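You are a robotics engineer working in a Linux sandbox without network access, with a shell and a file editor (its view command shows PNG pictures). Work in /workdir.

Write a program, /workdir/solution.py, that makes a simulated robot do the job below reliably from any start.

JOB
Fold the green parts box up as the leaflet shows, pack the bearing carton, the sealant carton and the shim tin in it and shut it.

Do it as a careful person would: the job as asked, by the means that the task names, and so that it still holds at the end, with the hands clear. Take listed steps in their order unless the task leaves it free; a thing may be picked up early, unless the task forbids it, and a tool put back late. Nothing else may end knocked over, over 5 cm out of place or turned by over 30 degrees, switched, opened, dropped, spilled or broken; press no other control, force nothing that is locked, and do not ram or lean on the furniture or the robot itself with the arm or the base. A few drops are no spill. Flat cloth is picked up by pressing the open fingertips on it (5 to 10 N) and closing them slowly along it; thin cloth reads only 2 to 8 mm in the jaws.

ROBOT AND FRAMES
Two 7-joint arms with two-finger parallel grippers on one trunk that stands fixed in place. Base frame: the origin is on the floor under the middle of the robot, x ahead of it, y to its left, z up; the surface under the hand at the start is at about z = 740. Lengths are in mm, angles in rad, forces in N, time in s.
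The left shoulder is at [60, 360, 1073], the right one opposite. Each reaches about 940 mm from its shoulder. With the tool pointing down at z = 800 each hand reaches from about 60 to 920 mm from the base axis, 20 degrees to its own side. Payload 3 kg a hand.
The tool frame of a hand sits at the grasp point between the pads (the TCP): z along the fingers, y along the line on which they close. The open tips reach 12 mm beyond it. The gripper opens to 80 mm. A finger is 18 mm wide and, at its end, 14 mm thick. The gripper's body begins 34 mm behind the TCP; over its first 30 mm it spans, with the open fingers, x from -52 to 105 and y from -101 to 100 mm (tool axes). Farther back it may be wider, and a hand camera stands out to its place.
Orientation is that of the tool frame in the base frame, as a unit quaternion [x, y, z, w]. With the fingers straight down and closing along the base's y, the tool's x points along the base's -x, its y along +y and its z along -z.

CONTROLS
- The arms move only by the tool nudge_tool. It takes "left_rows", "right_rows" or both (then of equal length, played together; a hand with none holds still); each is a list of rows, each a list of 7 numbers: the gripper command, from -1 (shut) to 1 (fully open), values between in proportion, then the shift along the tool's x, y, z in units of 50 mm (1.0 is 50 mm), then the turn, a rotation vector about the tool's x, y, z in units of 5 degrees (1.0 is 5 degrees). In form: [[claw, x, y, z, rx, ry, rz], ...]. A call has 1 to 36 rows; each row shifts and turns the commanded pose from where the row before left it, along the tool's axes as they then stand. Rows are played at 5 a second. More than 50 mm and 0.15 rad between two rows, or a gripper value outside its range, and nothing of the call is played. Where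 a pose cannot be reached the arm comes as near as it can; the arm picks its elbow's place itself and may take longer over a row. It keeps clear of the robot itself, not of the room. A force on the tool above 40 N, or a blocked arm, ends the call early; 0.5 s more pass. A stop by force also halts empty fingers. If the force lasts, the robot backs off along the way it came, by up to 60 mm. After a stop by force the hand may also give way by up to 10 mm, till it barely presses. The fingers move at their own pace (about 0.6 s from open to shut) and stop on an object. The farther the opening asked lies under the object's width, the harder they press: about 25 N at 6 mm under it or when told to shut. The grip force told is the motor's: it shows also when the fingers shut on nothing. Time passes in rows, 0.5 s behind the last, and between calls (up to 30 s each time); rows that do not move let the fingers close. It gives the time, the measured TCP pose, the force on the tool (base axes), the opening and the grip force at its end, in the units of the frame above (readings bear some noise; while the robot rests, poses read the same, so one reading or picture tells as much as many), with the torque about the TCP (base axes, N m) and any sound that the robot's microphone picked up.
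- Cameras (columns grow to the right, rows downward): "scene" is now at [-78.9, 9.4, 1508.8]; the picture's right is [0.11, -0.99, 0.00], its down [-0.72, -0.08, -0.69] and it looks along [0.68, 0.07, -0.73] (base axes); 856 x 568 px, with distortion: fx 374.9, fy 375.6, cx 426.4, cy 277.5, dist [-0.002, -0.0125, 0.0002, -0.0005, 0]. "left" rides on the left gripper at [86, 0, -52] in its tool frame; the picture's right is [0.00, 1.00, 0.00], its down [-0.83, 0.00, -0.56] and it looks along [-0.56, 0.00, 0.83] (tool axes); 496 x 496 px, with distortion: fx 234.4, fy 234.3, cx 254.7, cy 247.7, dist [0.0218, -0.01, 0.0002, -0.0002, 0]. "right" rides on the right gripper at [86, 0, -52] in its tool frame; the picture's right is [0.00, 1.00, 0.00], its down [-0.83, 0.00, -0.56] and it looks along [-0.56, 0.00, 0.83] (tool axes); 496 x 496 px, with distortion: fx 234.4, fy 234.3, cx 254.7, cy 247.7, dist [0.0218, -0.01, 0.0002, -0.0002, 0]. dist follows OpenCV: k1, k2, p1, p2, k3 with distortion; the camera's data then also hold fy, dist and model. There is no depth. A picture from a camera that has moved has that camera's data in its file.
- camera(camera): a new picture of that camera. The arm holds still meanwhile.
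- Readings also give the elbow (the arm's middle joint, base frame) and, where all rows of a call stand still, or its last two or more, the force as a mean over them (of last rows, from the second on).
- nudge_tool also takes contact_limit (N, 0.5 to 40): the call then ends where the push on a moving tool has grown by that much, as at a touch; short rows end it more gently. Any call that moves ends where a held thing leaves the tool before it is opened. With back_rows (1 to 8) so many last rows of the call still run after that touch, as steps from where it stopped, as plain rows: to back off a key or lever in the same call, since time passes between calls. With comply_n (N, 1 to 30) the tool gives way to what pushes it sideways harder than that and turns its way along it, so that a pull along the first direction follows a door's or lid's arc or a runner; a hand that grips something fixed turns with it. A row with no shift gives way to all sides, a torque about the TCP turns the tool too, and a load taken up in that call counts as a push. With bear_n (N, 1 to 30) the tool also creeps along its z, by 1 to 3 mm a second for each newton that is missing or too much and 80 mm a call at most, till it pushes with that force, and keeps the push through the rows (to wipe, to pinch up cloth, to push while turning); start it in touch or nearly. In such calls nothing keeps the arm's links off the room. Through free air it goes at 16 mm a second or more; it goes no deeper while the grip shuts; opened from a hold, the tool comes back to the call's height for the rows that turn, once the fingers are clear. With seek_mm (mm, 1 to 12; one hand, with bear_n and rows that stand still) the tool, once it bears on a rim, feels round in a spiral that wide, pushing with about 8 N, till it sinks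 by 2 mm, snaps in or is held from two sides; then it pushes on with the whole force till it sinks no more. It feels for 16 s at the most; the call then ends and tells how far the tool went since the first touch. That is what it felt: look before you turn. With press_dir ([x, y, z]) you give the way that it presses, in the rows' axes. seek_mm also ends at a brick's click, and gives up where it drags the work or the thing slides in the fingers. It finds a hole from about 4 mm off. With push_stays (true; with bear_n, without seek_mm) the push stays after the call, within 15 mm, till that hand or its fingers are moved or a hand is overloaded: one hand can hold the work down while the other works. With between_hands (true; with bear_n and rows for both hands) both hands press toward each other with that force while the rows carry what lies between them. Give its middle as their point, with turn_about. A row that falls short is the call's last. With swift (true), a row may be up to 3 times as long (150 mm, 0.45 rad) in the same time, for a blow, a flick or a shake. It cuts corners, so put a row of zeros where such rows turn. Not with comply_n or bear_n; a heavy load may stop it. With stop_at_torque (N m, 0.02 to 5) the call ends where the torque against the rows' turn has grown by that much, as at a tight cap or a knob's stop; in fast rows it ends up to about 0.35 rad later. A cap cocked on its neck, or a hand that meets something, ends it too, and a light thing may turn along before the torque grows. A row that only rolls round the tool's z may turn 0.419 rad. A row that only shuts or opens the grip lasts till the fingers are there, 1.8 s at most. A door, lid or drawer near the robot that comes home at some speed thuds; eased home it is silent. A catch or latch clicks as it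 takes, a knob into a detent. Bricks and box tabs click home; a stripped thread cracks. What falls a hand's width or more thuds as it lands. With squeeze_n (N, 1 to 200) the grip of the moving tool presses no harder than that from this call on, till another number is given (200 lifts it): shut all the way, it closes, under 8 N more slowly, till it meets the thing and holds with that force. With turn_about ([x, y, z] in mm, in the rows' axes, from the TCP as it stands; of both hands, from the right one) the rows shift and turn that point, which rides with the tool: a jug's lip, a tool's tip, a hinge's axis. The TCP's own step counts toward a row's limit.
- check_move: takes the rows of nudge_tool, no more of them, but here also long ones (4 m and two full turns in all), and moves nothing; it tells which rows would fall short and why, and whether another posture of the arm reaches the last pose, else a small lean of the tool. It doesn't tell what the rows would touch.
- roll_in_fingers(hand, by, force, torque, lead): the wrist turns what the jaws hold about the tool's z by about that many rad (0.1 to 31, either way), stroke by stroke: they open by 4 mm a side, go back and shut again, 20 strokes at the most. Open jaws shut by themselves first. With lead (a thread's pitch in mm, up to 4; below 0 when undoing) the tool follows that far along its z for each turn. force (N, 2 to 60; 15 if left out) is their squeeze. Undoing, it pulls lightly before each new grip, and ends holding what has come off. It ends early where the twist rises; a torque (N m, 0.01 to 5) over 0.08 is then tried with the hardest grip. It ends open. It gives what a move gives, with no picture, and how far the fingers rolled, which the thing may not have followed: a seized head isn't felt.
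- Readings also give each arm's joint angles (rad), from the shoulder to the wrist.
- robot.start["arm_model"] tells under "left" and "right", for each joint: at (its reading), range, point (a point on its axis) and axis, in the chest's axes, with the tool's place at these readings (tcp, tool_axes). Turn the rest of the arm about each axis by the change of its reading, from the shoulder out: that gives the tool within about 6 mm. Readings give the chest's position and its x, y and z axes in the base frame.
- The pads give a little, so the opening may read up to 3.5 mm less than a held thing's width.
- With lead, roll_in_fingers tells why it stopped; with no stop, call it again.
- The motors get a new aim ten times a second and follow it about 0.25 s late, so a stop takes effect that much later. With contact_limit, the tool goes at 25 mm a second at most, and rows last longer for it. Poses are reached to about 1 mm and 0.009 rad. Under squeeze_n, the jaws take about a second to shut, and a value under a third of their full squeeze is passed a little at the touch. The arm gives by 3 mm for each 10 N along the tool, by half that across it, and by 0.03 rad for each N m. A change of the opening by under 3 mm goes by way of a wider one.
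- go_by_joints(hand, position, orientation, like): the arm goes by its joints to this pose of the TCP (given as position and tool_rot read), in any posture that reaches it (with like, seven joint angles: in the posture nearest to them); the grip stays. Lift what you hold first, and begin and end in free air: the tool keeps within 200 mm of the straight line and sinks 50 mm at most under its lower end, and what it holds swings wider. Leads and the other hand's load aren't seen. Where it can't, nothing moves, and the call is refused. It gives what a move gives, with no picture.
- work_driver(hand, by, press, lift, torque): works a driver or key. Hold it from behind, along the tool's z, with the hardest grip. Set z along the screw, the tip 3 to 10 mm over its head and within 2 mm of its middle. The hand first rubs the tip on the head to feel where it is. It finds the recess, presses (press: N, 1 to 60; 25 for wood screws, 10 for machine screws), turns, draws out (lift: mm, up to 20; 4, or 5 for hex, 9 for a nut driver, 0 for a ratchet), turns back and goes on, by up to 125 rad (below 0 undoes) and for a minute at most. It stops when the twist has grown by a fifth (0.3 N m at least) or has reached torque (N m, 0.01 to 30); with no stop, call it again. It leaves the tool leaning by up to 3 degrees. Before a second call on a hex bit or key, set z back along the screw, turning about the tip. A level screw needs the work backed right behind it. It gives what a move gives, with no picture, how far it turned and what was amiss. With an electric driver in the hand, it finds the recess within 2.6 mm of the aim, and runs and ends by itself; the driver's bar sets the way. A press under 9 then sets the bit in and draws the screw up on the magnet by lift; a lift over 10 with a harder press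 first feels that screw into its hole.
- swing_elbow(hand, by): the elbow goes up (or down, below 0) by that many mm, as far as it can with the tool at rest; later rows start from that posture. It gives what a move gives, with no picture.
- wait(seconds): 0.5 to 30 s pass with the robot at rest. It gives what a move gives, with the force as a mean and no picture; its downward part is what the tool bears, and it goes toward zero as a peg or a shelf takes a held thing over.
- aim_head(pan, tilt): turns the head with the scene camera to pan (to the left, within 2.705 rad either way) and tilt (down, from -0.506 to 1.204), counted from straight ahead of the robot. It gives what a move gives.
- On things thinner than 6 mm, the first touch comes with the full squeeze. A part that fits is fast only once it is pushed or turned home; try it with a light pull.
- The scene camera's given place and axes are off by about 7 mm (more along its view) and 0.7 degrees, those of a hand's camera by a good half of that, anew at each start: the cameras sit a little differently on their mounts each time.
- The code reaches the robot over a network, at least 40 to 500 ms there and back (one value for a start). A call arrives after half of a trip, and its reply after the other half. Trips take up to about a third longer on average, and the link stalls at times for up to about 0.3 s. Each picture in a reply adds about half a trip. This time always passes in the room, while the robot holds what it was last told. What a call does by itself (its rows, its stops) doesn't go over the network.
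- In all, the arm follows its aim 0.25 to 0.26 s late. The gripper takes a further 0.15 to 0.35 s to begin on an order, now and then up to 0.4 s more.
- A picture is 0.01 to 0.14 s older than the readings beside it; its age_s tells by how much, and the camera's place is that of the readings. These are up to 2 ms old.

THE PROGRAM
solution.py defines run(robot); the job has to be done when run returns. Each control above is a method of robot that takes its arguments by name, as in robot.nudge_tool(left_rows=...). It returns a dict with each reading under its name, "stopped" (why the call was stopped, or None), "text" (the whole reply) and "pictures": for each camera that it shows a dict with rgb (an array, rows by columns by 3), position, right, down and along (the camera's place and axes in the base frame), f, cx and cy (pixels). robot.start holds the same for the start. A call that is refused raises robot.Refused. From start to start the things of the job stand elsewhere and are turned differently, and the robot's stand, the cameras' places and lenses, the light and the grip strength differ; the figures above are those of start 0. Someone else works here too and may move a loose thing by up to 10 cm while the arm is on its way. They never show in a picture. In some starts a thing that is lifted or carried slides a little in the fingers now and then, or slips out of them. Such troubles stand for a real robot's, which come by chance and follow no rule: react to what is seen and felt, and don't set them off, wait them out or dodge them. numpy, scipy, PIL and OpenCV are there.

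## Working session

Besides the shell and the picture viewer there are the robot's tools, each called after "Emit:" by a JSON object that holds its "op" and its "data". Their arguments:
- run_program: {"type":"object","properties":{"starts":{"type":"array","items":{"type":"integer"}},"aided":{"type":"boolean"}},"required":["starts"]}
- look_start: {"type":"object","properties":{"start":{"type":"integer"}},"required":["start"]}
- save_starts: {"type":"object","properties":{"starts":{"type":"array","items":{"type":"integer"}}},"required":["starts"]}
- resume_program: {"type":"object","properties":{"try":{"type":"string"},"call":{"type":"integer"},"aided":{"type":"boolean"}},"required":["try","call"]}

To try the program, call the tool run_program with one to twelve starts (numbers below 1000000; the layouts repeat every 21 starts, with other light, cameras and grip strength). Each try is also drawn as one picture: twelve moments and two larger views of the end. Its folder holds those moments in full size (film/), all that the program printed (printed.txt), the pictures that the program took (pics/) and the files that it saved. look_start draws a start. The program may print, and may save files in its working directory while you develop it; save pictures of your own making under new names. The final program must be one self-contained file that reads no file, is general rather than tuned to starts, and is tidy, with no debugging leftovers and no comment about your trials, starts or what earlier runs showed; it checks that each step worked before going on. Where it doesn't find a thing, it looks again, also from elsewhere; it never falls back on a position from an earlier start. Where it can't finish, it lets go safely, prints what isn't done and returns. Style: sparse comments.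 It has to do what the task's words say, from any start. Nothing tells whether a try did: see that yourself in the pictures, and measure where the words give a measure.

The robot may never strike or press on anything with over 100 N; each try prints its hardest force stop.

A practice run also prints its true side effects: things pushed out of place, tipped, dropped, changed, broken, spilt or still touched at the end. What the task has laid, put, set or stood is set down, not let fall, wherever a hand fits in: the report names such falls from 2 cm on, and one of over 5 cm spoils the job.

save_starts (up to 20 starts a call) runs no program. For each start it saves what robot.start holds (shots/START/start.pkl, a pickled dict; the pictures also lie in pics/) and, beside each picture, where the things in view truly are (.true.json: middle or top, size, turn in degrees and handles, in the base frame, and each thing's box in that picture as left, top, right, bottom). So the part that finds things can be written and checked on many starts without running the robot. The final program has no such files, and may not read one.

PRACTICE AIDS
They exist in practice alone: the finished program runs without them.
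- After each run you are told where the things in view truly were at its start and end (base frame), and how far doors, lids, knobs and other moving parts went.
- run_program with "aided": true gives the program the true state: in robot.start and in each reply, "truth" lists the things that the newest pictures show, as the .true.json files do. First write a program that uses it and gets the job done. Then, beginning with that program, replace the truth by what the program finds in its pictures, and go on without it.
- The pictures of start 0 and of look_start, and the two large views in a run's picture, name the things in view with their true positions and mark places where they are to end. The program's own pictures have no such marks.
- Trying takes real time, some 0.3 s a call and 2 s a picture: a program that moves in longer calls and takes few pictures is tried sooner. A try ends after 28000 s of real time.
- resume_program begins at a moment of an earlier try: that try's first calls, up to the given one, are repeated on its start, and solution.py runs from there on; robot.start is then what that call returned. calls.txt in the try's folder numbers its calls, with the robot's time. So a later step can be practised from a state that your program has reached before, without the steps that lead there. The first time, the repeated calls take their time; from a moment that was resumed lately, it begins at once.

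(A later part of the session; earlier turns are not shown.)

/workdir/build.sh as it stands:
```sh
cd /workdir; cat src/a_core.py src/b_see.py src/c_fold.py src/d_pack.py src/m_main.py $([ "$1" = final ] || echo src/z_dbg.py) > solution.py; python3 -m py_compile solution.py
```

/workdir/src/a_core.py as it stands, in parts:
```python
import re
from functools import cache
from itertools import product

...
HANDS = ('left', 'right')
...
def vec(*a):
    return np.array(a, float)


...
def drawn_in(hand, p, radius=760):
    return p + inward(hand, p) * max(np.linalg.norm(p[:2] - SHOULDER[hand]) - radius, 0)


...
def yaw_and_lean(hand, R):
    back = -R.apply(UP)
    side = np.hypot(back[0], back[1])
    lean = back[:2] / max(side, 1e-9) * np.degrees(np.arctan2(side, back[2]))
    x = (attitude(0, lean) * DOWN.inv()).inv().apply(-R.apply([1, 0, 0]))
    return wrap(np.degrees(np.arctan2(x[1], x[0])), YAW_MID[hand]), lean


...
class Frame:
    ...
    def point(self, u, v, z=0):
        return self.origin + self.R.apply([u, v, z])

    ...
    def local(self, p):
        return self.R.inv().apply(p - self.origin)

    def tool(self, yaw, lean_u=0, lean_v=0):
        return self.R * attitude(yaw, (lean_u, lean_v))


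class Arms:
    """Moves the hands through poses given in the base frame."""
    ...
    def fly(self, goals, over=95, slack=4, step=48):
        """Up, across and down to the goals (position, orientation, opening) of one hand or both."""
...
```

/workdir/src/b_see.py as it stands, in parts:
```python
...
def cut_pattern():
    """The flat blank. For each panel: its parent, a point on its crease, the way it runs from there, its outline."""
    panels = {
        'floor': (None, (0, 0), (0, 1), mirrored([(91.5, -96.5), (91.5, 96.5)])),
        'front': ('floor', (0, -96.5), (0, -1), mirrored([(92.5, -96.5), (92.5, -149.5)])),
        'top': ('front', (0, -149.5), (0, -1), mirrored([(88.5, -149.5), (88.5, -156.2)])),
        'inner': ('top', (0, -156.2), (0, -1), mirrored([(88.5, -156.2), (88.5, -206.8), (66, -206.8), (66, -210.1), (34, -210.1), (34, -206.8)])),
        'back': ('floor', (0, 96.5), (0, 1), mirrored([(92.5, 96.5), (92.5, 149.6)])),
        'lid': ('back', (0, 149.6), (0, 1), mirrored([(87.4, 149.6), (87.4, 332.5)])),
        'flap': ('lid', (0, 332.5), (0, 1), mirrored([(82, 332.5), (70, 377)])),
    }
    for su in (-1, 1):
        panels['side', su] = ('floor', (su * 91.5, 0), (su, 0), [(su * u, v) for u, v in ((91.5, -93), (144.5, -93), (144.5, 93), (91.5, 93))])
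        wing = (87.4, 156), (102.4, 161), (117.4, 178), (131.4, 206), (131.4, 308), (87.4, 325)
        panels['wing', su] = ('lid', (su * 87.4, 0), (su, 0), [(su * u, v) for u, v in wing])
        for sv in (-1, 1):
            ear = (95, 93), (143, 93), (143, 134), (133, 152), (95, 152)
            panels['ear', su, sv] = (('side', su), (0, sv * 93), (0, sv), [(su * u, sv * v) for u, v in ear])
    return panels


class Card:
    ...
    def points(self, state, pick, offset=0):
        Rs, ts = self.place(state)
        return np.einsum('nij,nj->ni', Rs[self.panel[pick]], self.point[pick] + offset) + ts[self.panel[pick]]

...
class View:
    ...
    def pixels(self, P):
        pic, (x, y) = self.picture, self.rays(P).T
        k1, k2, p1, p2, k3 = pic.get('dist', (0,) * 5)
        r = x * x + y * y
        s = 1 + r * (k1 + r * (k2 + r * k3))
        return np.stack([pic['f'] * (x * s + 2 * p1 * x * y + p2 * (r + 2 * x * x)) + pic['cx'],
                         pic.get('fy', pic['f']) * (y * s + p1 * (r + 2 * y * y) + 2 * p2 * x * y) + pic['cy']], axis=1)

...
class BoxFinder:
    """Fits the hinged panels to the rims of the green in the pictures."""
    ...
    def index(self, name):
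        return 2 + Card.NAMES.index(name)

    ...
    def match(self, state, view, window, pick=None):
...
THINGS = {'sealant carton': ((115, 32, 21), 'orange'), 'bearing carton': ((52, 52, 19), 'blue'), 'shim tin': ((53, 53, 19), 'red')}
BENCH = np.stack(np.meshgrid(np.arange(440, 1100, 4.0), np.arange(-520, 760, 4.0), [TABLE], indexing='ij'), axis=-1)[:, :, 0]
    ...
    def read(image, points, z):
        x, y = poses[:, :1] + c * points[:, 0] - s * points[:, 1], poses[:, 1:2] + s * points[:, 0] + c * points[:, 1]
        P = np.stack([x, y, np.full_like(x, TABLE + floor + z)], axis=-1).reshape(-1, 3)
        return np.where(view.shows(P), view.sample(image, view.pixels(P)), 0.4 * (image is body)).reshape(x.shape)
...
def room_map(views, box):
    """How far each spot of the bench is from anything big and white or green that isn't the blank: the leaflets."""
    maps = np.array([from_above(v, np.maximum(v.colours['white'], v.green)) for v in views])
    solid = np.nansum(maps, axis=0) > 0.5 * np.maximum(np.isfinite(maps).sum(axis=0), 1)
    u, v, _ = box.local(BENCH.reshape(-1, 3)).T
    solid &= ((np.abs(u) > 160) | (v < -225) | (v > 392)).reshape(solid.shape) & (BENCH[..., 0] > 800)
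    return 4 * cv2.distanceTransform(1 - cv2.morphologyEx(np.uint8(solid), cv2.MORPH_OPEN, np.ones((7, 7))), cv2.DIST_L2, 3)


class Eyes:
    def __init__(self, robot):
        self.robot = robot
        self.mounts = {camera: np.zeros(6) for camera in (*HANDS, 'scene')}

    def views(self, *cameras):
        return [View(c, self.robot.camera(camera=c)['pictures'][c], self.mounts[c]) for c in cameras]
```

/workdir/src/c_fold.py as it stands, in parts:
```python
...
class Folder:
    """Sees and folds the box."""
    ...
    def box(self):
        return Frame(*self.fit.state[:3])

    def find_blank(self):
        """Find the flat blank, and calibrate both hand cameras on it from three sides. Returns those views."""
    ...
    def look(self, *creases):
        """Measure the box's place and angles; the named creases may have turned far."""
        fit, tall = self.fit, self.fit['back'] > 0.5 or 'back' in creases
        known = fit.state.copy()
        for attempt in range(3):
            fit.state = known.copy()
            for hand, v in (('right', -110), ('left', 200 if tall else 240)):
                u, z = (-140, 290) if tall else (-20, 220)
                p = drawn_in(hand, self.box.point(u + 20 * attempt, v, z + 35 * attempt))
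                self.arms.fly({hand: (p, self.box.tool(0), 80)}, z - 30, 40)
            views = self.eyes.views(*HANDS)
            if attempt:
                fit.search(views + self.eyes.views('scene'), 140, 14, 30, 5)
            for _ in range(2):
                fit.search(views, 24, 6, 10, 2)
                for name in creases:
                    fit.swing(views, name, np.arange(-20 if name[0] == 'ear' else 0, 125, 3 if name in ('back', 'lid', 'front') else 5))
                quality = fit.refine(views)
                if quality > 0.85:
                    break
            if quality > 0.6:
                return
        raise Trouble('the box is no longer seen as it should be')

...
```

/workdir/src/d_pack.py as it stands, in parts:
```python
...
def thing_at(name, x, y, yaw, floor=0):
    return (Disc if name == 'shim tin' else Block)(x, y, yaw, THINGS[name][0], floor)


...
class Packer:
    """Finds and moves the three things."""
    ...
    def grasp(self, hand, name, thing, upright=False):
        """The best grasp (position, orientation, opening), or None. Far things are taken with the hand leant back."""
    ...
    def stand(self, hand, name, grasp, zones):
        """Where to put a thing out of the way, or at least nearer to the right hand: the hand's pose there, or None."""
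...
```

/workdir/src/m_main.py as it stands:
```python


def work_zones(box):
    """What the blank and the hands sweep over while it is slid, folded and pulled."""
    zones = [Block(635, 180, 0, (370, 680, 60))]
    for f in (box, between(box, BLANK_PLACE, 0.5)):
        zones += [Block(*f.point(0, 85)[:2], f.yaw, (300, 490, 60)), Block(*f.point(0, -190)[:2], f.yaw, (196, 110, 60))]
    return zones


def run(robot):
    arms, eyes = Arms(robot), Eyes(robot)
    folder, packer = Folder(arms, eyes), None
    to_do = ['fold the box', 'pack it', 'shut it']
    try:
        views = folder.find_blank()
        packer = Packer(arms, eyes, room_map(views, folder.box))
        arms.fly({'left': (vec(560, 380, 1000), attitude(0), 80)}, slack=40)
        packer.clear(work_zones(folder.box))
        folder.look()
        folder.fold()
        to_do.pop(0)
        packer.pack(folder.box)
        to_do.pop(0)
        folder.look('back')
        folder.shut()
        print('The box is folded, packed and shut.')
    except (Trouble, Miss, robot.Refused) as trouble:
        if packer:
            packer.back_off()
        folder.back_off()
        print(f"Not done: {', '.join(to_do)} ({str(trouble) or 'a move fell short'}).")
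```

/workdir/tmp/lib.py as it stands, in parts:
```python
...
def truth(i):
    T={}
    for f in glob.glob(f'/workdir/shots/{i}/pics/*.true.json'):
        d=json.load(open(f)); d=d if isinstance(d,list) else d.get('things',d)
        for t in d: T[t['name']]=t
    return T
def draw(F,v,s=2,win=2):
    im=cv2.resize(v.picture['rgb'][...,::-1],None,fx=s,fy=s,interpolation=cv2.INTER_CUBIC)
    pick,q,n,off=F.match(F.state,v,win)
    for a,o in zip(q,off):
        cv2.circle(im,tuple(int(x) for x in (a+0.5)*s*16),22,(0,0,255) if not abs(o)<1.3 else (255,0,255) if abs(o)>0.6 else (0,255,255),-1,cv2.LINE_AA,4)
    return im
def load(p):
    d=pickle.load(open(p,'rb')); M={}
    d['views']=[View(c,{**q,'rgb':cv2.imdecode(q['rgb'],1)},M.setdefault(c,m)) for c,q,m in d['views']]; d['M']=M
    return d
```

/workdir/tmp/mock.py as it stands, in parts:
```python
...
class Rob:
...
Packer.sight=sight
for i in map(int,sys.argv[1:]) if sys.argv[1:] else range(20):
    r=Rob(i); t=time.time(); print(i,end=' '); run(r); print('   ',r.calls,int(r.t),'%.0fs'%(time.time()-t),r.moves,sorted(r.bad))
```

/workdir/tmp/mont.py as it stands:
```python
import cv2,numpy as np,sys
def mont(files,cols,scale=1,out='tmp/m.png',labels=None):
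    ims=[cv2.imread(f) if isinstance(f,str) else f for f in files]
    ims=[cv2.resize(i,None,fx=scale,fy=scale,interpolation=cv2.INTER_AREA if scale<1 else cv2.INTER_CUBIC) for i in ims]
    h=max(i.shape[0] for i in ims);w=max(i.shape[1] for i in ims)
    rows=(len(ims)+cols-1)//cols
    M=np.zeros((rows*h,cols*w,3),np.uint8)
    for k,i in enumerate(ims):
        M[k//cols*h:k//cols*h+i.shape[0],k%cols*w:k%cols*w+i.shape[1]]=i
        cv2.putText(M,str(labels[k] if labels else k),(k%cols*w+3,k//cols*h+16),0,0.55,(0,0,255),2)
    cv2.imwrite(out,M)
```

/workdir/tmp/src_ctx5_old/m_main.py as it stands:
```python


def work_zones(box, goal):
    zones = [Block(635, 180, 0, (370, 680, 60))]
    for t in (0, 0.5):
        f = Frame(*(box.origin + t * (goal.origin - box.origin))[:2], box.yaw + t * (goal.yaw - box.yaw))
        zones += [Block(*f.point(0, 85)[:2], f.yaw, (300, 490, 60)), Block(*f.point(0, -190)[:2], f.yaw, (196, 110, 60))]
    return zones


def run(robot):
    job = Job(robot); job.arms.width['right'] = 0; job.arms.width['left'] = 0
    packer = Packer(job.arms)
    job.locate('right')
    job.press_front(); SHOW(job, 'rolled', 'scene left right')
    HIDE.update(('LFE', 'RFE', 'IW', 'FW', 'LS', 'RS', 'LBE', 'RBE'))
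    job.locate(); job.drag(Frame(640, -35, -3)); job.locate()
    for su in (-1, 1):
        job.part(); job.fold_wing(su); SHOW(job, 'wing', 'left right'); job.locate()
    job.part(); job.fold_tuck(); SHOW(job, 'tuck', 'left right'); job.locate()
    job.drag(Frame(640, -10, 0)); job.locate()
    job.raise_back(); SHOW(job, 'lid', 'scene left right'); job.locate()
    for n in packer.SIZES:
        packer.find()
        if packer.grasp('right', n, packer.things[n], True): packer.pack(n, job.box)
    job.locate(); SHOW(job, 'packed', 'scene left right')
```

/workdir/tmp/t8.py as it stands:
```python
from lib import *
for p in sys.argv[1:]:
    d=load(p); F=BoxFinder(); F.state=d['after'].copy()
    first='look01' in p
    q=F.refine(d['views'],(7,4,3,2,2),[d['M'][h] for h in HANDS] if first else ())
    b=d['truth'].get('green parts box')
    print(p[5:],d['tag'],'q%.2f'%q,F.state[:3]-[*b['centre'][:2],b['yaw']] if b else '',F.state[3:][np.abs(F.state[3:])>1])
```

View /workdir/tmp/m.png

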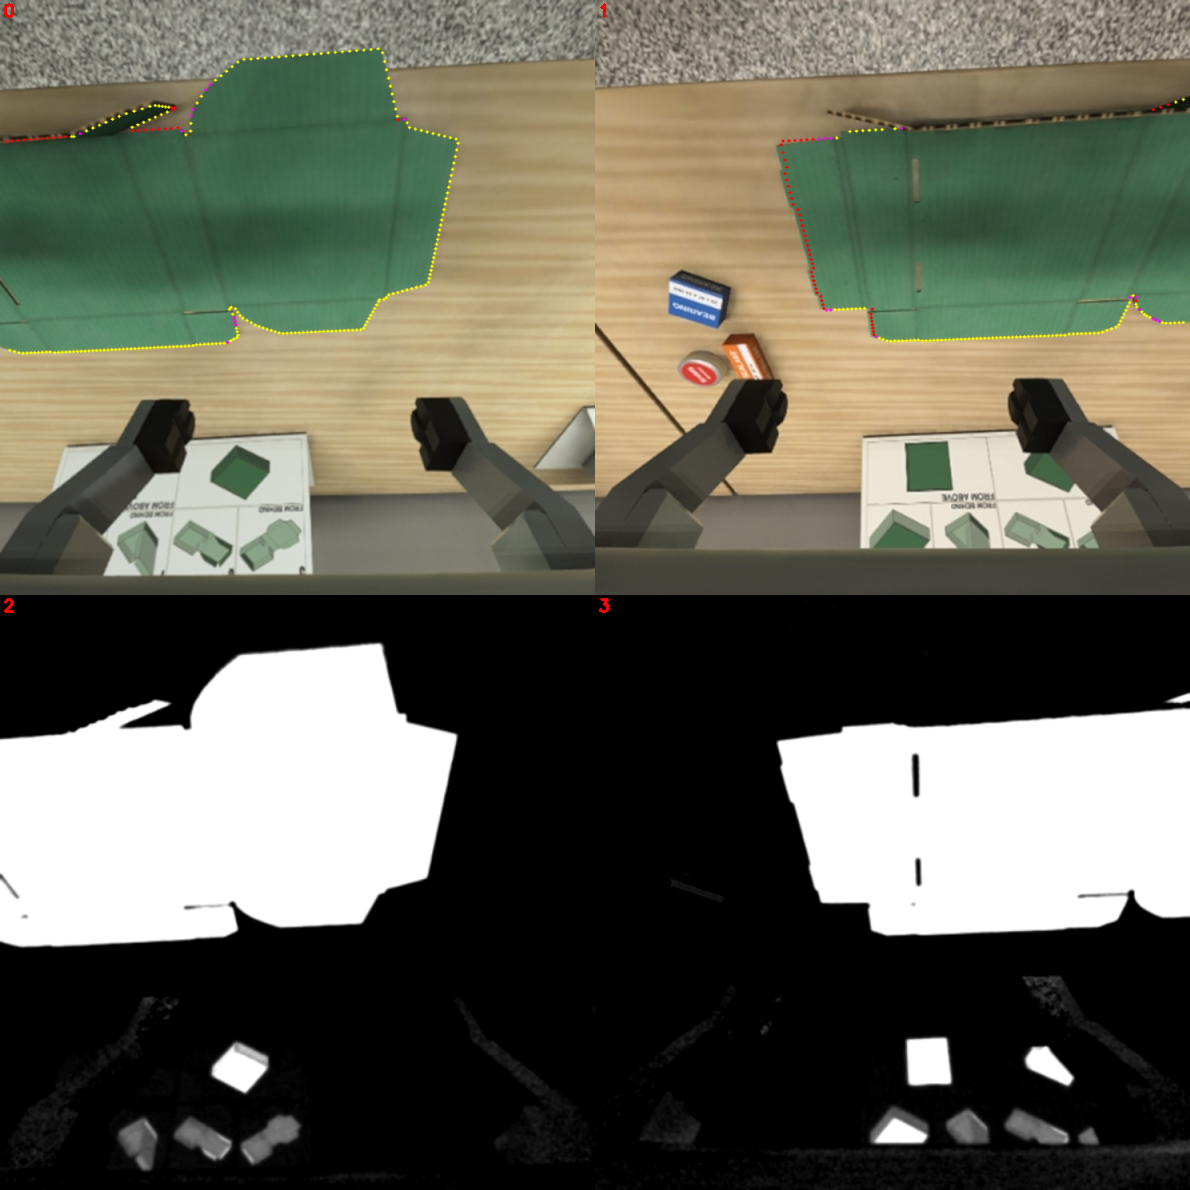

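```bash
cd /workdir && cat > tmp/t9.py <<'EOF'
from lib import *
for i in range(20):
    T=truth(i); b=T['green parts box']
    print(i,{k:v for k,v in b.items() if k not in('box','name')})
print({k:v for k,v in truth(10).items()})
EOF
python3 tmp/t9.py | cut -c1-2500
```

```text
0 {'centre': [683.0, 203.0, 741.0], 'size': [183.0, 193.0, 3.0], 'yaw': -16.0, 'tilt': 0, 'foot_top_z': [740.0, 743.0]}
1 {'centre': [653.0, 104.0, 741.0], 'size': [183.0, 193.0, 3.0], 'yaw': -15.0, 'tilt': 0, 'foot_top_z': [740.0, 743.0]}
2 {'centre': [682.0, 163.0, 741.0], 'size': [183.0, 193.0, 3.0], 'yaw': 4.0, 'tilt': 0, 'foot_top_z': [740.0, 743.0]}
3 {'centre': [713.0, 41.0, 741.0], 'size': [183.0, 193.0, 3.0], 'yaw': -1.0, 'tilt': 0, 'foot_top_z': [740.0, 743.0]}
4 {'centre': [718.0, 161.0, 741.0], 'size': [183.0, 193.0, 3.0], 'yaw': -8.0, 'tilt': 0, 'foot_top_z': [740.0, 743.0]}
5 {'centre': [704.0, 273.0, 741.0], 'size': [183.0, 193.0, 3.0], 'yaw': 19.0, 'tilt': 0, 'foot_top_z': [740.0, 743.0]}
6 {'centre': [707.0, 368.0, 741.0], 'size': [183.0, 193.0, 3.0], 'yaw': 6.0, 'tilt': 0, 'foot_top_z': [740.0, 743.0]}
7 {'centre': [677.0, 252.0, 741.0], 'size': [183.0, 193.0, 3.0], 'yaw': -18.0, 'tilt': 0, 'foot_top_z': [740.0, 743.0]}
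8 {'centre': [662.0, 212.0, 741.0], 'size': [183.0, 193.0, 3.0], 'yaw': 20.0, 'tilt': 0, 'foot_top_z': [740.0, 743.0]}
9 {'centre': [657.0, 243.0, 741.0], 'size': [183.0, 193.0, 3.0], 'yaw': 10.0, 'tilt': 0, 'foot_top_z': [740.0, 743.0]}
10 {'centre': [645.0, 199.0, 741.0], 'size': [183.0, 193.0, 3.0], 'yaw': -2.0, 'tilt': 0, 'foot_top_z': [740.0, 743.0]}
11 {'centre': [731.0, 233.0, 741.0], 'size': [183.0, 193.0, 3.0], 'yaw': 7.0, 'tilt': 0, 'foot_top_z': [740.0, 743.0]}
12 {'centre': [747.0, 283.0, 741.0], 'size': [183.0, 193.0, 3.0], 'yaw': -5.0, 'tilt': 0, 'foot_top_z': [740.0, 743.0]}
13 {'centre': [700.0, 177.0, 741.0], 'size': [183.0, 193.0, 3.0], 'yaw': 13.0, 'tilt': 0, 'foot_top_z': [740.0, 743.0]}
14 {'centre': [720.0, 140.0, 741.0], 'size': [183.0, 193.0, 3.0], 'yaw': -7.0, 'tilt': 0, 'foot_top_z': [740.0, 743.0]}
15 {'centre': [719.0, 216.0, 741.0], 'size': [183.0, 193.0, 3.0], 'yaw': -2.0, 'tilt': 0, 'foot_top_z': [740.0, 743.0]}
16 {'centre': [672.0, 168.0, 741.0], 'size': [183.0, 193.0, 3.0], 'yaw': 15.0, 'tilt': 0, 'foot_top_z': [740.0, 743.0]}
17 {'centre': [721.0, 313.0, 741.0], 'size': [183.0, 193.0, 3.0], 'yaw': 0.0, 'tilt': 0, 'foot_top_z': [740.0, 743.0]}
18 {'centre': [662.0, 396.0, 741.0], 'size': [183.0, 193.0, 3.0], 'yaw': -1.0, 'tilt': 0, 'foot_top_z': [740.0, 743.0]}
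19 {'centre': [690.0, 216.0, 741.0], 'size': [183.0, 193.0, 3.0], 'yaw': 23.0, 'tilt': 0, 'foot_top_z': [740.0, 743.0]}
{'green parts box': {'name': 'green parts box', 'centre': [645.0, 199.0, 741.0], 'size': [183.0, 193.0, 3.0], 'yaw': -2.0, 'tilt': 0, 'foot_top_z': [740.0, 743.0], 'box': [160, 215, 299, 309]}, 'bearing carton': {'name': 'bearing carton', 'centre': [709.0, -209.0, 749.0], 'size': [52.0, 52.0, 19.0], 'yaw': -118.0, 'tilt': 0, 'foot_top_z': [740.0, 759.0], 'box': [-4, 288, 17, 320]}, 'green parts box inside': {'name': 'green parts box inside', 'top': [645.0, 200.0, 743.0], 'size': [156.0, 156.0], 'yaw': -2.0}, 'sealant carton': {'name': 'sealant carton', 'centre': [870.0, -15.0, 750.0], 'size': [115.0, 32.0, 21.0], 'yaw': 166.0, 'tilt': 0, 'foot_top_z': [740.0, 761.0]}, 'shim tin': {'name': 'shim tin', 'centre': [820.0, -253.0, 749.0], 'size': [53.0, 53.0, 19.0], 'yaw': -165.0, 'tilt': 0, 'foot_top_z': [740.0, 759.0], 'box': [-4, 330, 25, 354]}, 'green parts box left side': {'name': 'green parts box left side', 'centre': [527.0, 203.0, 741.0], 'moves': 'turns', 'axis': [0.04, 1.0, 0.0], 'pivot': [554.0, 202.0, 741.0], 'now': -0.0, 'shut_open': [90.0, 0.0], 'box': [154, 178, 302, 220]}, 'green parts box left back ear': {'name': 'green parts box left back ear', 'centre': [532.0, 325.0, 741.0], 'handles': [[543.0, 348.0, 741.0]], 'moves': 'turns', 'axis': [1.0, -0.04, 0.0], 'pivot': [530.0, 296.0, 741.0], 'now': 0.0, 'shut_open': [90.0, 0.0], 'box': [297, 184, 346, 219]}, 'green parts box left front ear': {'name': 'green parts box left front ear', 'centre': [523.0, 81.0, 741.0], 'handles': [[533.0, 58.0, 741.0]], 'moves': 'turns', 'axis': [-1.0, 0.04, 0.0], 'pivot': [523.0, 110.0, 741.0], 'now': -0.0, 'shut_open': [90.0, 0.0], 'box': [109, 177, 163, 214]}, 'green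 parts box back wall': {'name': 'green parts box back wall', 'centre': [650.0, 322.0, 741.0], 'moves': 'turns', 'axis': [1.0, -0.04, 0.0], 'pivot': [649.0, 295.0, 741.0], 'now': -0.0, 'shut_open': [90.0, 0.0], 'box': [285, 219, 337, 309]}, 'green parts box front wall': {'name': 'green parts box front wall', 'centre': [641.0, 76.0, 741.0], 'moves': 'turns', 'axis': [-1.0, 0.04, 0.0], 'pivot': [642.0, 102.0, 741.0], 'now': -0.0, 'shut_open': [90.0, 0.0], 'box': [120, 213, 179, 308]}, 'green parts box left lid wing': {'name': 'green parts box left lid wing', 'centre': [546.0, 447.0, 741.0], 'handles': [[531.0, 460.0, 741.0]], 'moves': 'turns', 'axis': [0.04, 1.0, 0.0], 'pivot': [567.0, 443.0, 741.0], 'now': 0.0, 'shut_open': [90.0, 0.0], 'box': [340, 193, 463, 226]}, 'green parts box wall top': {'name': 'g
```

```bash
cd /workdir && cat > tmp/t6.py <<'EOF'
from lib import *
d=load(sys.argv[1]); F=BoxFinder(); F.state=d['after']
vs=d['views'][:int(sys.argv[2]) if sys.argv[2:] else 6]
mont([draw(F,v,1.5) for v in vs],3 if len(vs)>4 else 2,0.8 if len(vs)>2 else 1)
EOF
python3 tmp/t6.py runs/036_start10/look01.pkl
```

```text
(no output)
```

View /workdir/tmp/m.png

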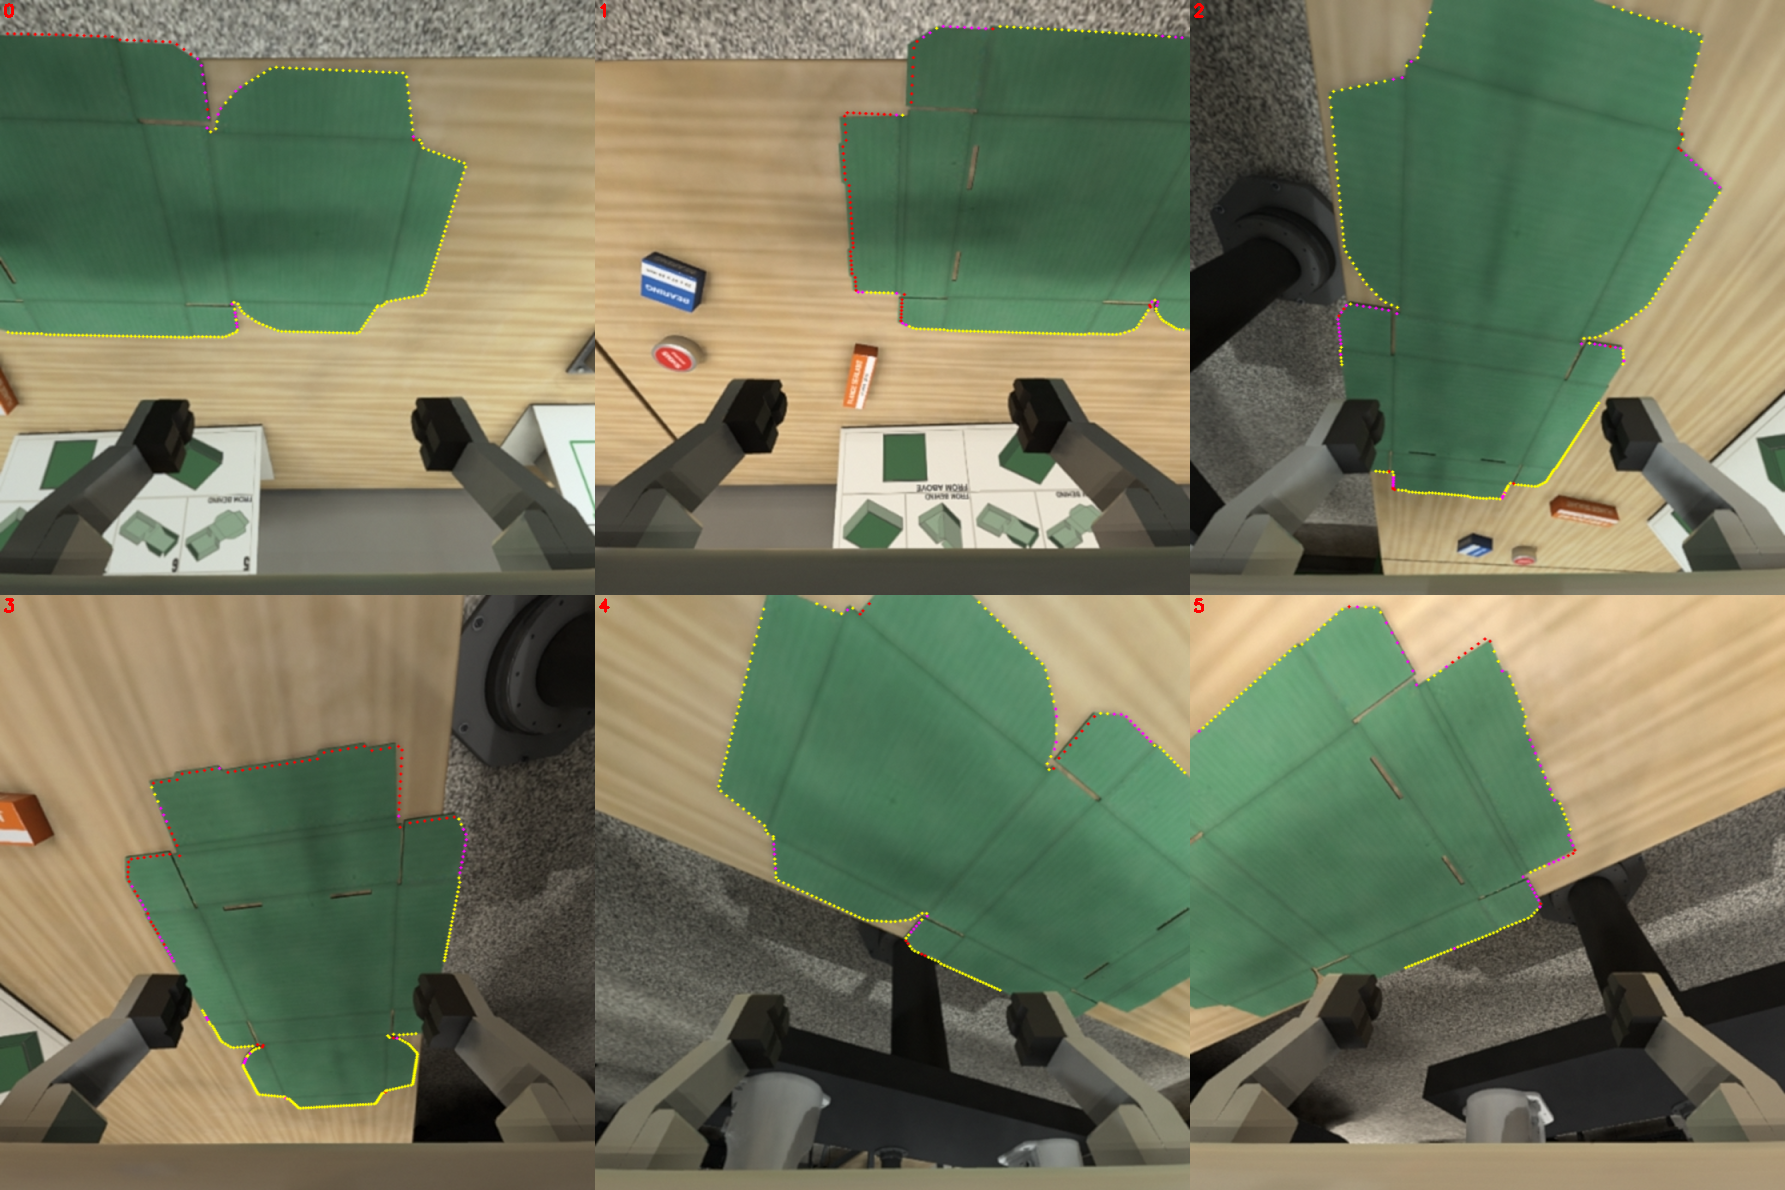

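```bash
cd /workdir && cat > tmp/t10.py <<'EOF'
from lib import *
sets=[load(p) for p in sorted(glob.glob('runs/036_start*/look01.pkl'))]
F=BoxFinder(); C=F.card
# edge ids, mirrored
key=[(str(C.NAMES[k] if isinstance(C.NAMES[k],str) else (C.NAMES[k][0],)+C.NAMES[k][2:]),round(abs(o[0]),2),round(o[1],2),round(float(p[:2]@o[:2]),1)) for k,o,p in zip(C.panel,C.out,C.point)]
E=sorted(set(k for k,c in zip(key,C.cut) if c)); eid=np.array([E.index(k) if k in E else 0 for k in key])
base=C.point.copy(); off=np.zeros(len(E))
x=np.concatenate([np.concatenate([d['after'][:3],d['M']['left'],d['M']['right']]) for d in sets]+[off])
def setx(x):
    C.point=base+C.out*x[15*len(sets):][eid][:,None]
    for i,d in enumerate(sets):
        d['after'][:3]=x[15*i:15*i+3]; d['M']['left'][:]=x[15*i+3:15*i+9]; d['M']['right'][:]=x[15*i+9:15*i+15]
for win in (6,5,4,3):
    setx(x); M=[]
    for d in sets:
        for v in d['views']:
            pick,q,n,o=F.match(d['after'],v,win); ok=np.isfinite(o); M.append((d,v,pick[ok],q[ok]+o[ok,None]*n[ok],n[ok]))
    def err(x):
        setx(x); r=[((v.pixels(C.points(d['after'],p))-q)*n).sum(1) for d,v,p,q,n in M]
        for i,d in enumerate(sets):
            b=d['truth']['green parts box']; r+= [(x[15*i:15*i+2]-b['centre'][:2])*6, x[15*i+3:15*i+15]/np.array([3,3,3,.4,.4,.4]*2)]
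        return np.concatenate(r+[x[15*len(sets):]/2])
    s=least_squares(err,x,loss='soft_l1',f_scale=0.7,max_nfev=8); x=s.x; print(win,np.median(np.abs(s.fun)),(np.abs(s.fun)<1).mean())
np.set_printoptions(precision=2)
for i,d in enumerate(sets): print(x[15*i:15*i+15])
for e,o,n in zip(E,x[15*len(sets):],np.bincount(np.concatenate([eid[m[2]] for m in M]))): print(e,'%.2f'%o,n)
EOF
time python3 tmp/t10.py
```

```text
6 0.22889260569437703 0.9702866158296082
5 0.24181987939976998 0.9698890649762282
4 0.24012335175623128 0.971752903907075
3 0.24031539640272154 0.9727945060750132
[644.78 200.15  -1.88   1.26  -3.24  -0.45  -0.37  -0.3   -0.14   0.5    4.03   1.69   0.24  -0.31   0.09]
[713.11  41.    -0.5   -1.46   1.56  -1.31  -0.22  -0.28   0.1    4.17   1.06  -4.     0.09  -0.22  -0.32]
[704.58 272.65  18.95  -2.67  -3.1    0.31   0.08   0.47   0.19   2.02   0.99  -4.44   0.04   0.19  -0.25]
("('ear', -1)", np.float64(0.0), np.float64(-1.0), 152.0) 1.70 156
("('ear', -1)", np.float64(0.87), np.float64(-0.49), 190.1) -0.31 84
("('ear', -1)", np.float64(1.0), np.float64(-0.0), -95.0) 0.23 2
("('ear', -1)", np.float64(1.0), np.float64(-0.0), 143.0) -0.69 168
("('ear', 1)", np.float64(0.0), np.float64(1.0), 152.0) 0.75 166
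("('ear', 1)", np.float64(0.87), np.float64(0.49), 190.1) -0.88 94
("('ear', 1)", np.float64(1.0), np.float64(0.0), -95.0) -0.21 2
("('ear', 1)", np.float64(1.0), np.float64(0.0), 143.0) -0.80 167
("('side',)", np.float64(0.0), np.float64(-1.0), 93.0) -0.00 0
("('side',)", np.float64(0.0), np.float64(1.0), 93.0) 0.00 0
("('side',)", np.float64(1.0), np.float64(0.0), 144.5) -0.41 773
("('wing',)", np.float64(0.32), np.float64(-0.95), -120.4) 0.21 69
("('wing',)", np.float64(0.36), np.float64(0.93), 334.7) -0.01 187
("('wing',)", np.float64(0.75), np.float64(-0.66), -29.7) -0.05 100
("('wing',)", np.float64(0.89), np.float64(-0.45), 25.4) 0.40 149
("('wing',)", np.float64(1.0), np.float64(0.0), 131.4) 0.14 422
('back', np.float64(0.0), np.float64(1.0), 149.6) 0.74 14
('back', np.float64(1.0), np.float64(-0.0), 92.5) 0.00 0
('flap', np.float64(0.0), np.float64(1.0), 377.0) -0.60 279
('flap', np.float64(0.97), np.float64(0.26), 165.7) -0.02 183
('floor', np.float64(1.0), np.float64(-0.0), 91.5) 0.00 0
('front', np.float64(0.0), np.float64(-1.0), 149.5) 1.75 19
('front', np.float64(1.0), np.float64(0.0), 92.5) -0.00 0
('inner', np.float64(0.0), np.float64(-1.0), 206.8) 1.10 227
('inner', np.float64(0.0), np.float64(-1.0), 210.1) 0.69 147
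('inner', np.float64(1.0), np.float64(0.0), 88.5) -1.31 232
('lid', np.float64(0.0), np.float64(1.0), 332.5) 0.05 22
('lid', np.float64(1.0), np.float64(-0.0), 87.4) 0.16 54
real	0m41.872s
user	0m42.586s
sys	0m0.403s
```

```bash
cd /workdir && python3 - <<'EOF'
s=open('src/b_see.py').read()
s=s.replace("[(88.5, -156.2), (88.5, -206.8), (66, -206.8), (66, -210.1), (34, -210.1), (34, -206.8)]","[(87.2, -156.2), (87.2, -207.6), (66, -207.6), (66, -210.6), (34, -210.6), (34, -207.6)]")
s=s.replace("(70, 377)","(70, 376.6)").replace("(144.5, -93), (144.5, 93)","(144.1, -93), (144.1, 93)")
s=s.replace("ear = (95, 93), (143, 93), (143, 134), (133, 152), (95, 152)","ear = (95, 93), (142.3, 93), (142.3, 134), (131.7, 153.2), (95, 153.2)")
open('src/b_see.py','w').write(s)
s=open('src/c_fold.py').read()
old=s[s.index("            for hand, v in (('right', -110)"):s.index("            views = self.eyes.views(*HANDS)\n            if attempt:")]
new='''            spots = [('left', 200 if tall else 240), ('right', -110)]
            for hand, v in spots[::-1] if self.box.local(self.arms.aim['right'][0])[1] > 50 else spots:
                u, z = (-140, 290) if tall else (-20, 220)
                p = drawn_in(hand, self.box.point(u + 20 * attempt, v, z + 35 * attempt))
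                with suppress(Miss):
                    self.arms.fly({hand: (p, self.box.tool(0), 80)}, z - 30, 40)
'''
s=s.replace(old,new)
open('src/c_fold.py','w').write(s)
s=open('src/a_core.py').read().replace("import re\n","import re\nfrom contextlib import suppress\n")
open('src/a_core.py','w').write(s)
EOF
python3 tmp/t8.py runs/036_start*/look01.pkl; python3 tmp/mock.py 18; sh build.sh
```

```text
036_start10/look01.pkl () q0.92 [-0.2  1.2  0.1] []
036_start3/look01.pkl () q0.98 [ 0.1 -0.3  0.5] []
036_start5/look01.pkl () q0.98 [ 0.7 -0.6 -0. ] []
18 Not done: fold the box, pack it, shut it (there is no room to fold: the bearing carton could not be moved).
    34 66 4s ['ra0', 'ri10'] []
```

```bash
cd /workdir && cat > tmp/t11.py <<'EOF'
sys_argv=[]
import sys; sys.argv=sys.argv[:1]+['18']
src=open('tmp/mock.py').read()
exec(src[:src.index("for i in map(int")])
T=truth(18); print({n:(T[n]['centre'],T[n]['yaw']) for n in THINGS})
old=Packer.move
def move(self,name,zones):
    for hand in HANDS[::-1]:
        g=self.grasp(hand,name,self.things[name]); print(name,hand,g and (g[0],yaw_and_lean(hand,g[1]),g[2]), g and self.stand(hand,name,g,zones))
    return old(self,name,zones)
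Packer.move=move
r=Rob(18); run(r); print(r.items)
EOF
python3 tmp/t11.py
```

```text
{'sealant carton': ([604.0, -45.0, 750.0], -19.0), 'bearing carton': ([882.0, -38.0, 749.0], 172.0), 'shim tin': ([777.0, 24.0, 749.0], -44.0)}
sealant carton right (array([604. , -45. , 760.5]), (np.float64(-19.0), array([-0., -0.])), np.float64(56.0)) (array([ 612. , -234. ,  760.5]), Rotation.from_matrix(array([[ 0.,  1.,  0.],
                            [ 1., -0.,  0.],
                            [ 0.,  0., -1.]])))
sealant carton left (array([604. , -45. , 760.5]), (np.float64(-19.0), array([-0., -0.])), np.float64(56.0)) None
bearing carton right None None
bearing carton left None None
shim tin right (array([777. ,  24. , 757.9]), (np.float64(31.0), array([-8.6, -5.2])), np.float64(77.0)) (array([ 792. , -246. ,  757.9]), Rotation.from_matrix(array([[-0.8, -0.5,  0.1],
                            [-0.5,  0.9,  0.1],
                            [-0.2, -0. , -1. ]])))
shim tin left (array([777. ,  24. , 760.5]), (np.float64(-59.0), array([-0., -0.])), np.float64(77.0)) (array([ 672. , -138. ,  760.5]), Rotation.from_matrix(array([[-0.5,  0.9, -0. ],
                            [ 0.9,  0.5,  0. ],
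                            [ 0. , -0. , -1. ]])))
bearing carton right None None
bearing carton left None None
Not done: fold the box, pack it, shut it (there is no room to fold: the bearing carton could not be moved).
{'sealant carton': [np.float64(612.0), np.float64(-234.0), np.float64(-90.0)], 'bearing carton': [882.0, -38.0, 172.0], 'shim tin': [np.float64(792.0), np.float64(-246.00000000000003), np.float64(-44.00000000000001)]}
```

View /workdir/shots/18/pics/000_scene.png

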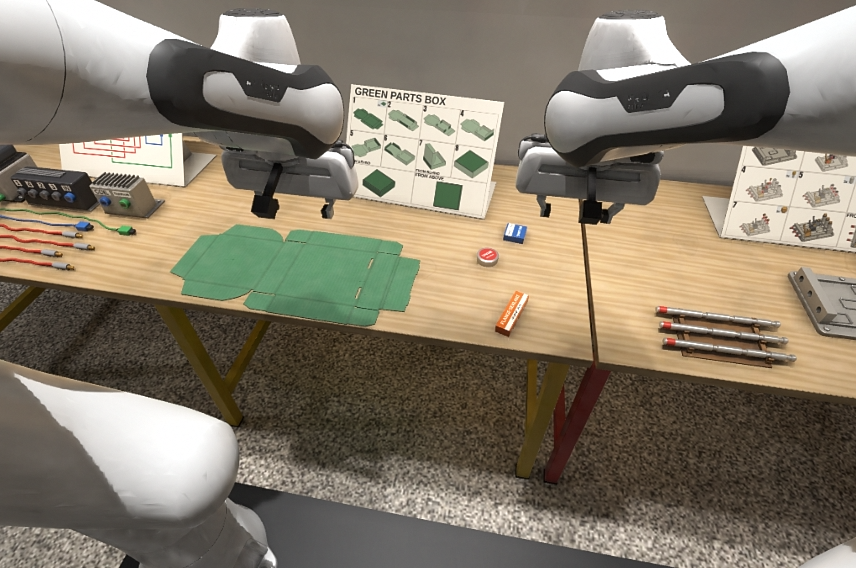

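```bash
cd /workdir && cat > tmp/t11.py <<'EOF'
import sys; sys.argv=sys.argv[:1]+['18']
src=open('tmp/mock.py').read()
exec(src[:src.index("for i in map(int")])
r=Rob(18); arms=Arms(r); f=Folder(arms,None); views=f.find_blank(); P=Packer(arms,None,room_map(views,f.box))
t=thing_at('bearing carton',882,-38,172)
print(P.grasp('right','bearing carton',t)); room=P.room; P.room=room+1000; g=P.grasp('right','bearing carton',t); print(g and (g[0],yaw_and_lean('right',g[1]),g[2]))
im=np.uint8(np.clip(room,0,255)); im=cv2.cvtColor(im,cv2.COLOR_GRAY2BGR); im[room==0]=(0,0,255)
c=((vec(882,-38)-BENCH[0,0,:2])/4).astype(int); im[c[0]-6:c[0]+7,c[1]-6:c[1]+7]=(255,0,0)
mont([cv2.resize(im[::-1,::-1],None,fx=3,fy=3)]+[v.picture['rgb'][...,::-1] for v in views],3,0.6)
EOF
python3 tmp/t11.py
```

```text
None
(array([870.1, -36.3, 759.4]), (np.float64(172.0), array([-39.6,   5.6])), np.float64(76.0))
```

View /workdir/tmp/m.png

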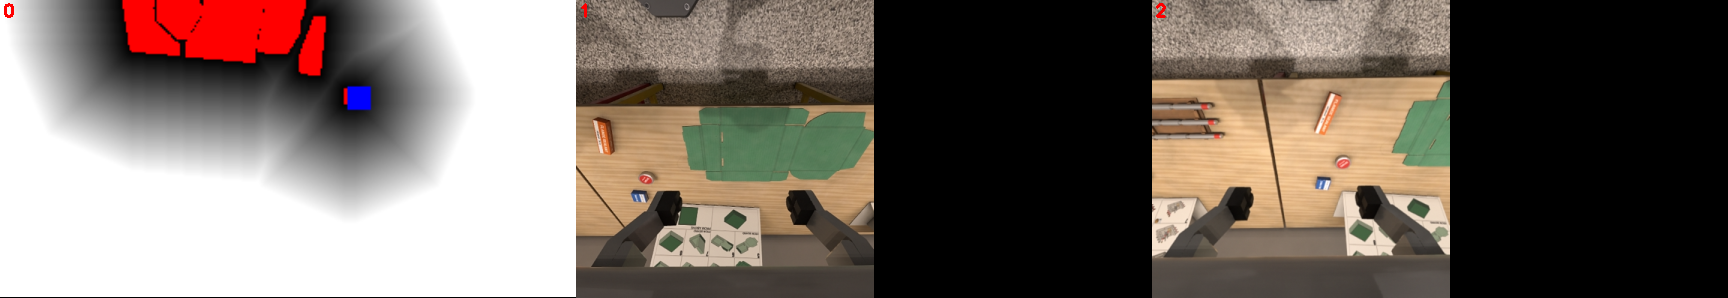

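```bash
cd /workdir && python3 - <<'EOF'
s=open('src/b_see.py').read()
old=s[s.index("    return 4 * cv2.distanceTransform"):s.index("\n\nclass Eyes")]
new='''    _, labels, stats, _ = cv2.connectedComponentsWithStats(cv2.morphologyEx(np.uint8(solid), cv2.MORPH_OPEN, np.ones((7, 7))))
    return 4 * cv2.distanceTransform(np.uint8((labels == 0) | (stats[labels, 4] < 300)), cv2.DIST_L2, 3)
'''
s=s.replace(old,new)
open('src/b_see.py','w').write(s)
EOF
python3 tmp/mock.py; sh build.sh
```

```text
0 The box is folded, packed and shut.
    299 872 6s ['ra0', 'ra0', 'ri0', 'ra0', 'ra0', 'ri0'] []
1 The box is folded, packed and shut.
    284 843 5s ['ra0', 'ri0', 'ra0', 'ra0', 'ri0'] []
2 The box is folded, packed and shut.
    269 811 5s ['ra0', 'ra0', 'ra0', 'ri0'] []
3 The box is folded, packed and shut.
    284 846 4s ['ra0', 'ri35', 'ra0', 'ra0', 'ri0'] []
4 The box is folded, packed and shut.
    284 844 6s ['ra0', 'ra0', 'ra0', 'ra0', 'ri0'] []
5 The box is folded, packed and shut.
    299 882 7s ['ra0', 'ra0', 'ri40', 'ra0', 'ra0', 'ri0'] []
6 The box is folded, packed and shut.
    299 883 5s ['ra40', 'ra0', 'ri0', 'ra0', 'ra0', 'ri0'] []
7 The box is folded, packed and shut.
    299 877 7s ['ra0', 'ra0', 'ri0', 'ra0', 'ra0', 'ri0'] []
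8 The box is folded, packed and shut.
    299 879 5s ['ra0', 'ri0', 'ra0', 'ra5', 'ra0', 'ri0'] []
9 The box is folded, packed and shut.
    299 872 4s ['ra0', 'ra10', 'ri0', 'ra0', 'ra0', 'ri0'] []
10 The box is folded, packed and shut.
    269 809 9s ['ra28', 'ra0', 'ra0', 'ri0'] []
11 The box is folded, packed and shut.
    299 874 9s ['ra0', 'ra0', 'ri0', 'ra0', 'ra0', 'ri0'] []
12 The box is folded, packed and shut.
    299 873 9s ['ra0', 'ra0', 'ri0', 'ra0', 'ra0', 'ri0'] []
13 The box is folded, packed and shut.
    284 844 9s ['ra10', 'ri0', 'ra0', 'ra0', 'ri0'] []
14 The box is folded, packed and shut.
    284 842 9s ['ra0', 'ri0', 'ra0', 'ra0', 'ri0'] []
15 The box is folded, packed and shut.
    284 842 8s ['ra20', 'ra0', 'ra0', 'ra0', 'ri0'] []
16 The box is folded, packed and shut.
    299 873 10s ['ra0', 'ri20', 'ra10', 'ra0', 'ra0', 'ri0'] []
17 The box is folded, packed and shut.
    299 874 9s ['ra10', 'ra0', 'ri10', 'ra0', 'ra0', 'ri0'] []
18 The box is folded, packed and shut.
    299 884 9s ['ra0', 'ra40', 'ri10', 'ra0', 'ra0', 'ri0'] []
19 The box is folded, packed and shut.
    284 843 8s ['ra0', 'ri0', 'ra0', 'ra0', 'ri0'] []
<string>:499: RuntimeWarning: overflow encountered in multiply
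```

```bash
cd /workdir && sed -i 's/return 4 \* cv2.distanceTransform(np.uint8((labels == 0) | (stats\[labels, 4\] < 300)), cv2.DIST_L2, 3)/return 4 * cv2.distanceTransform(np.uint8((labels == 0) | (stats[labels, 4] < 300)), cv2.DIST_L2, 3).clip(0, 500)/' src/b_see.py && sh build.sh
```

```text
(no output)
```

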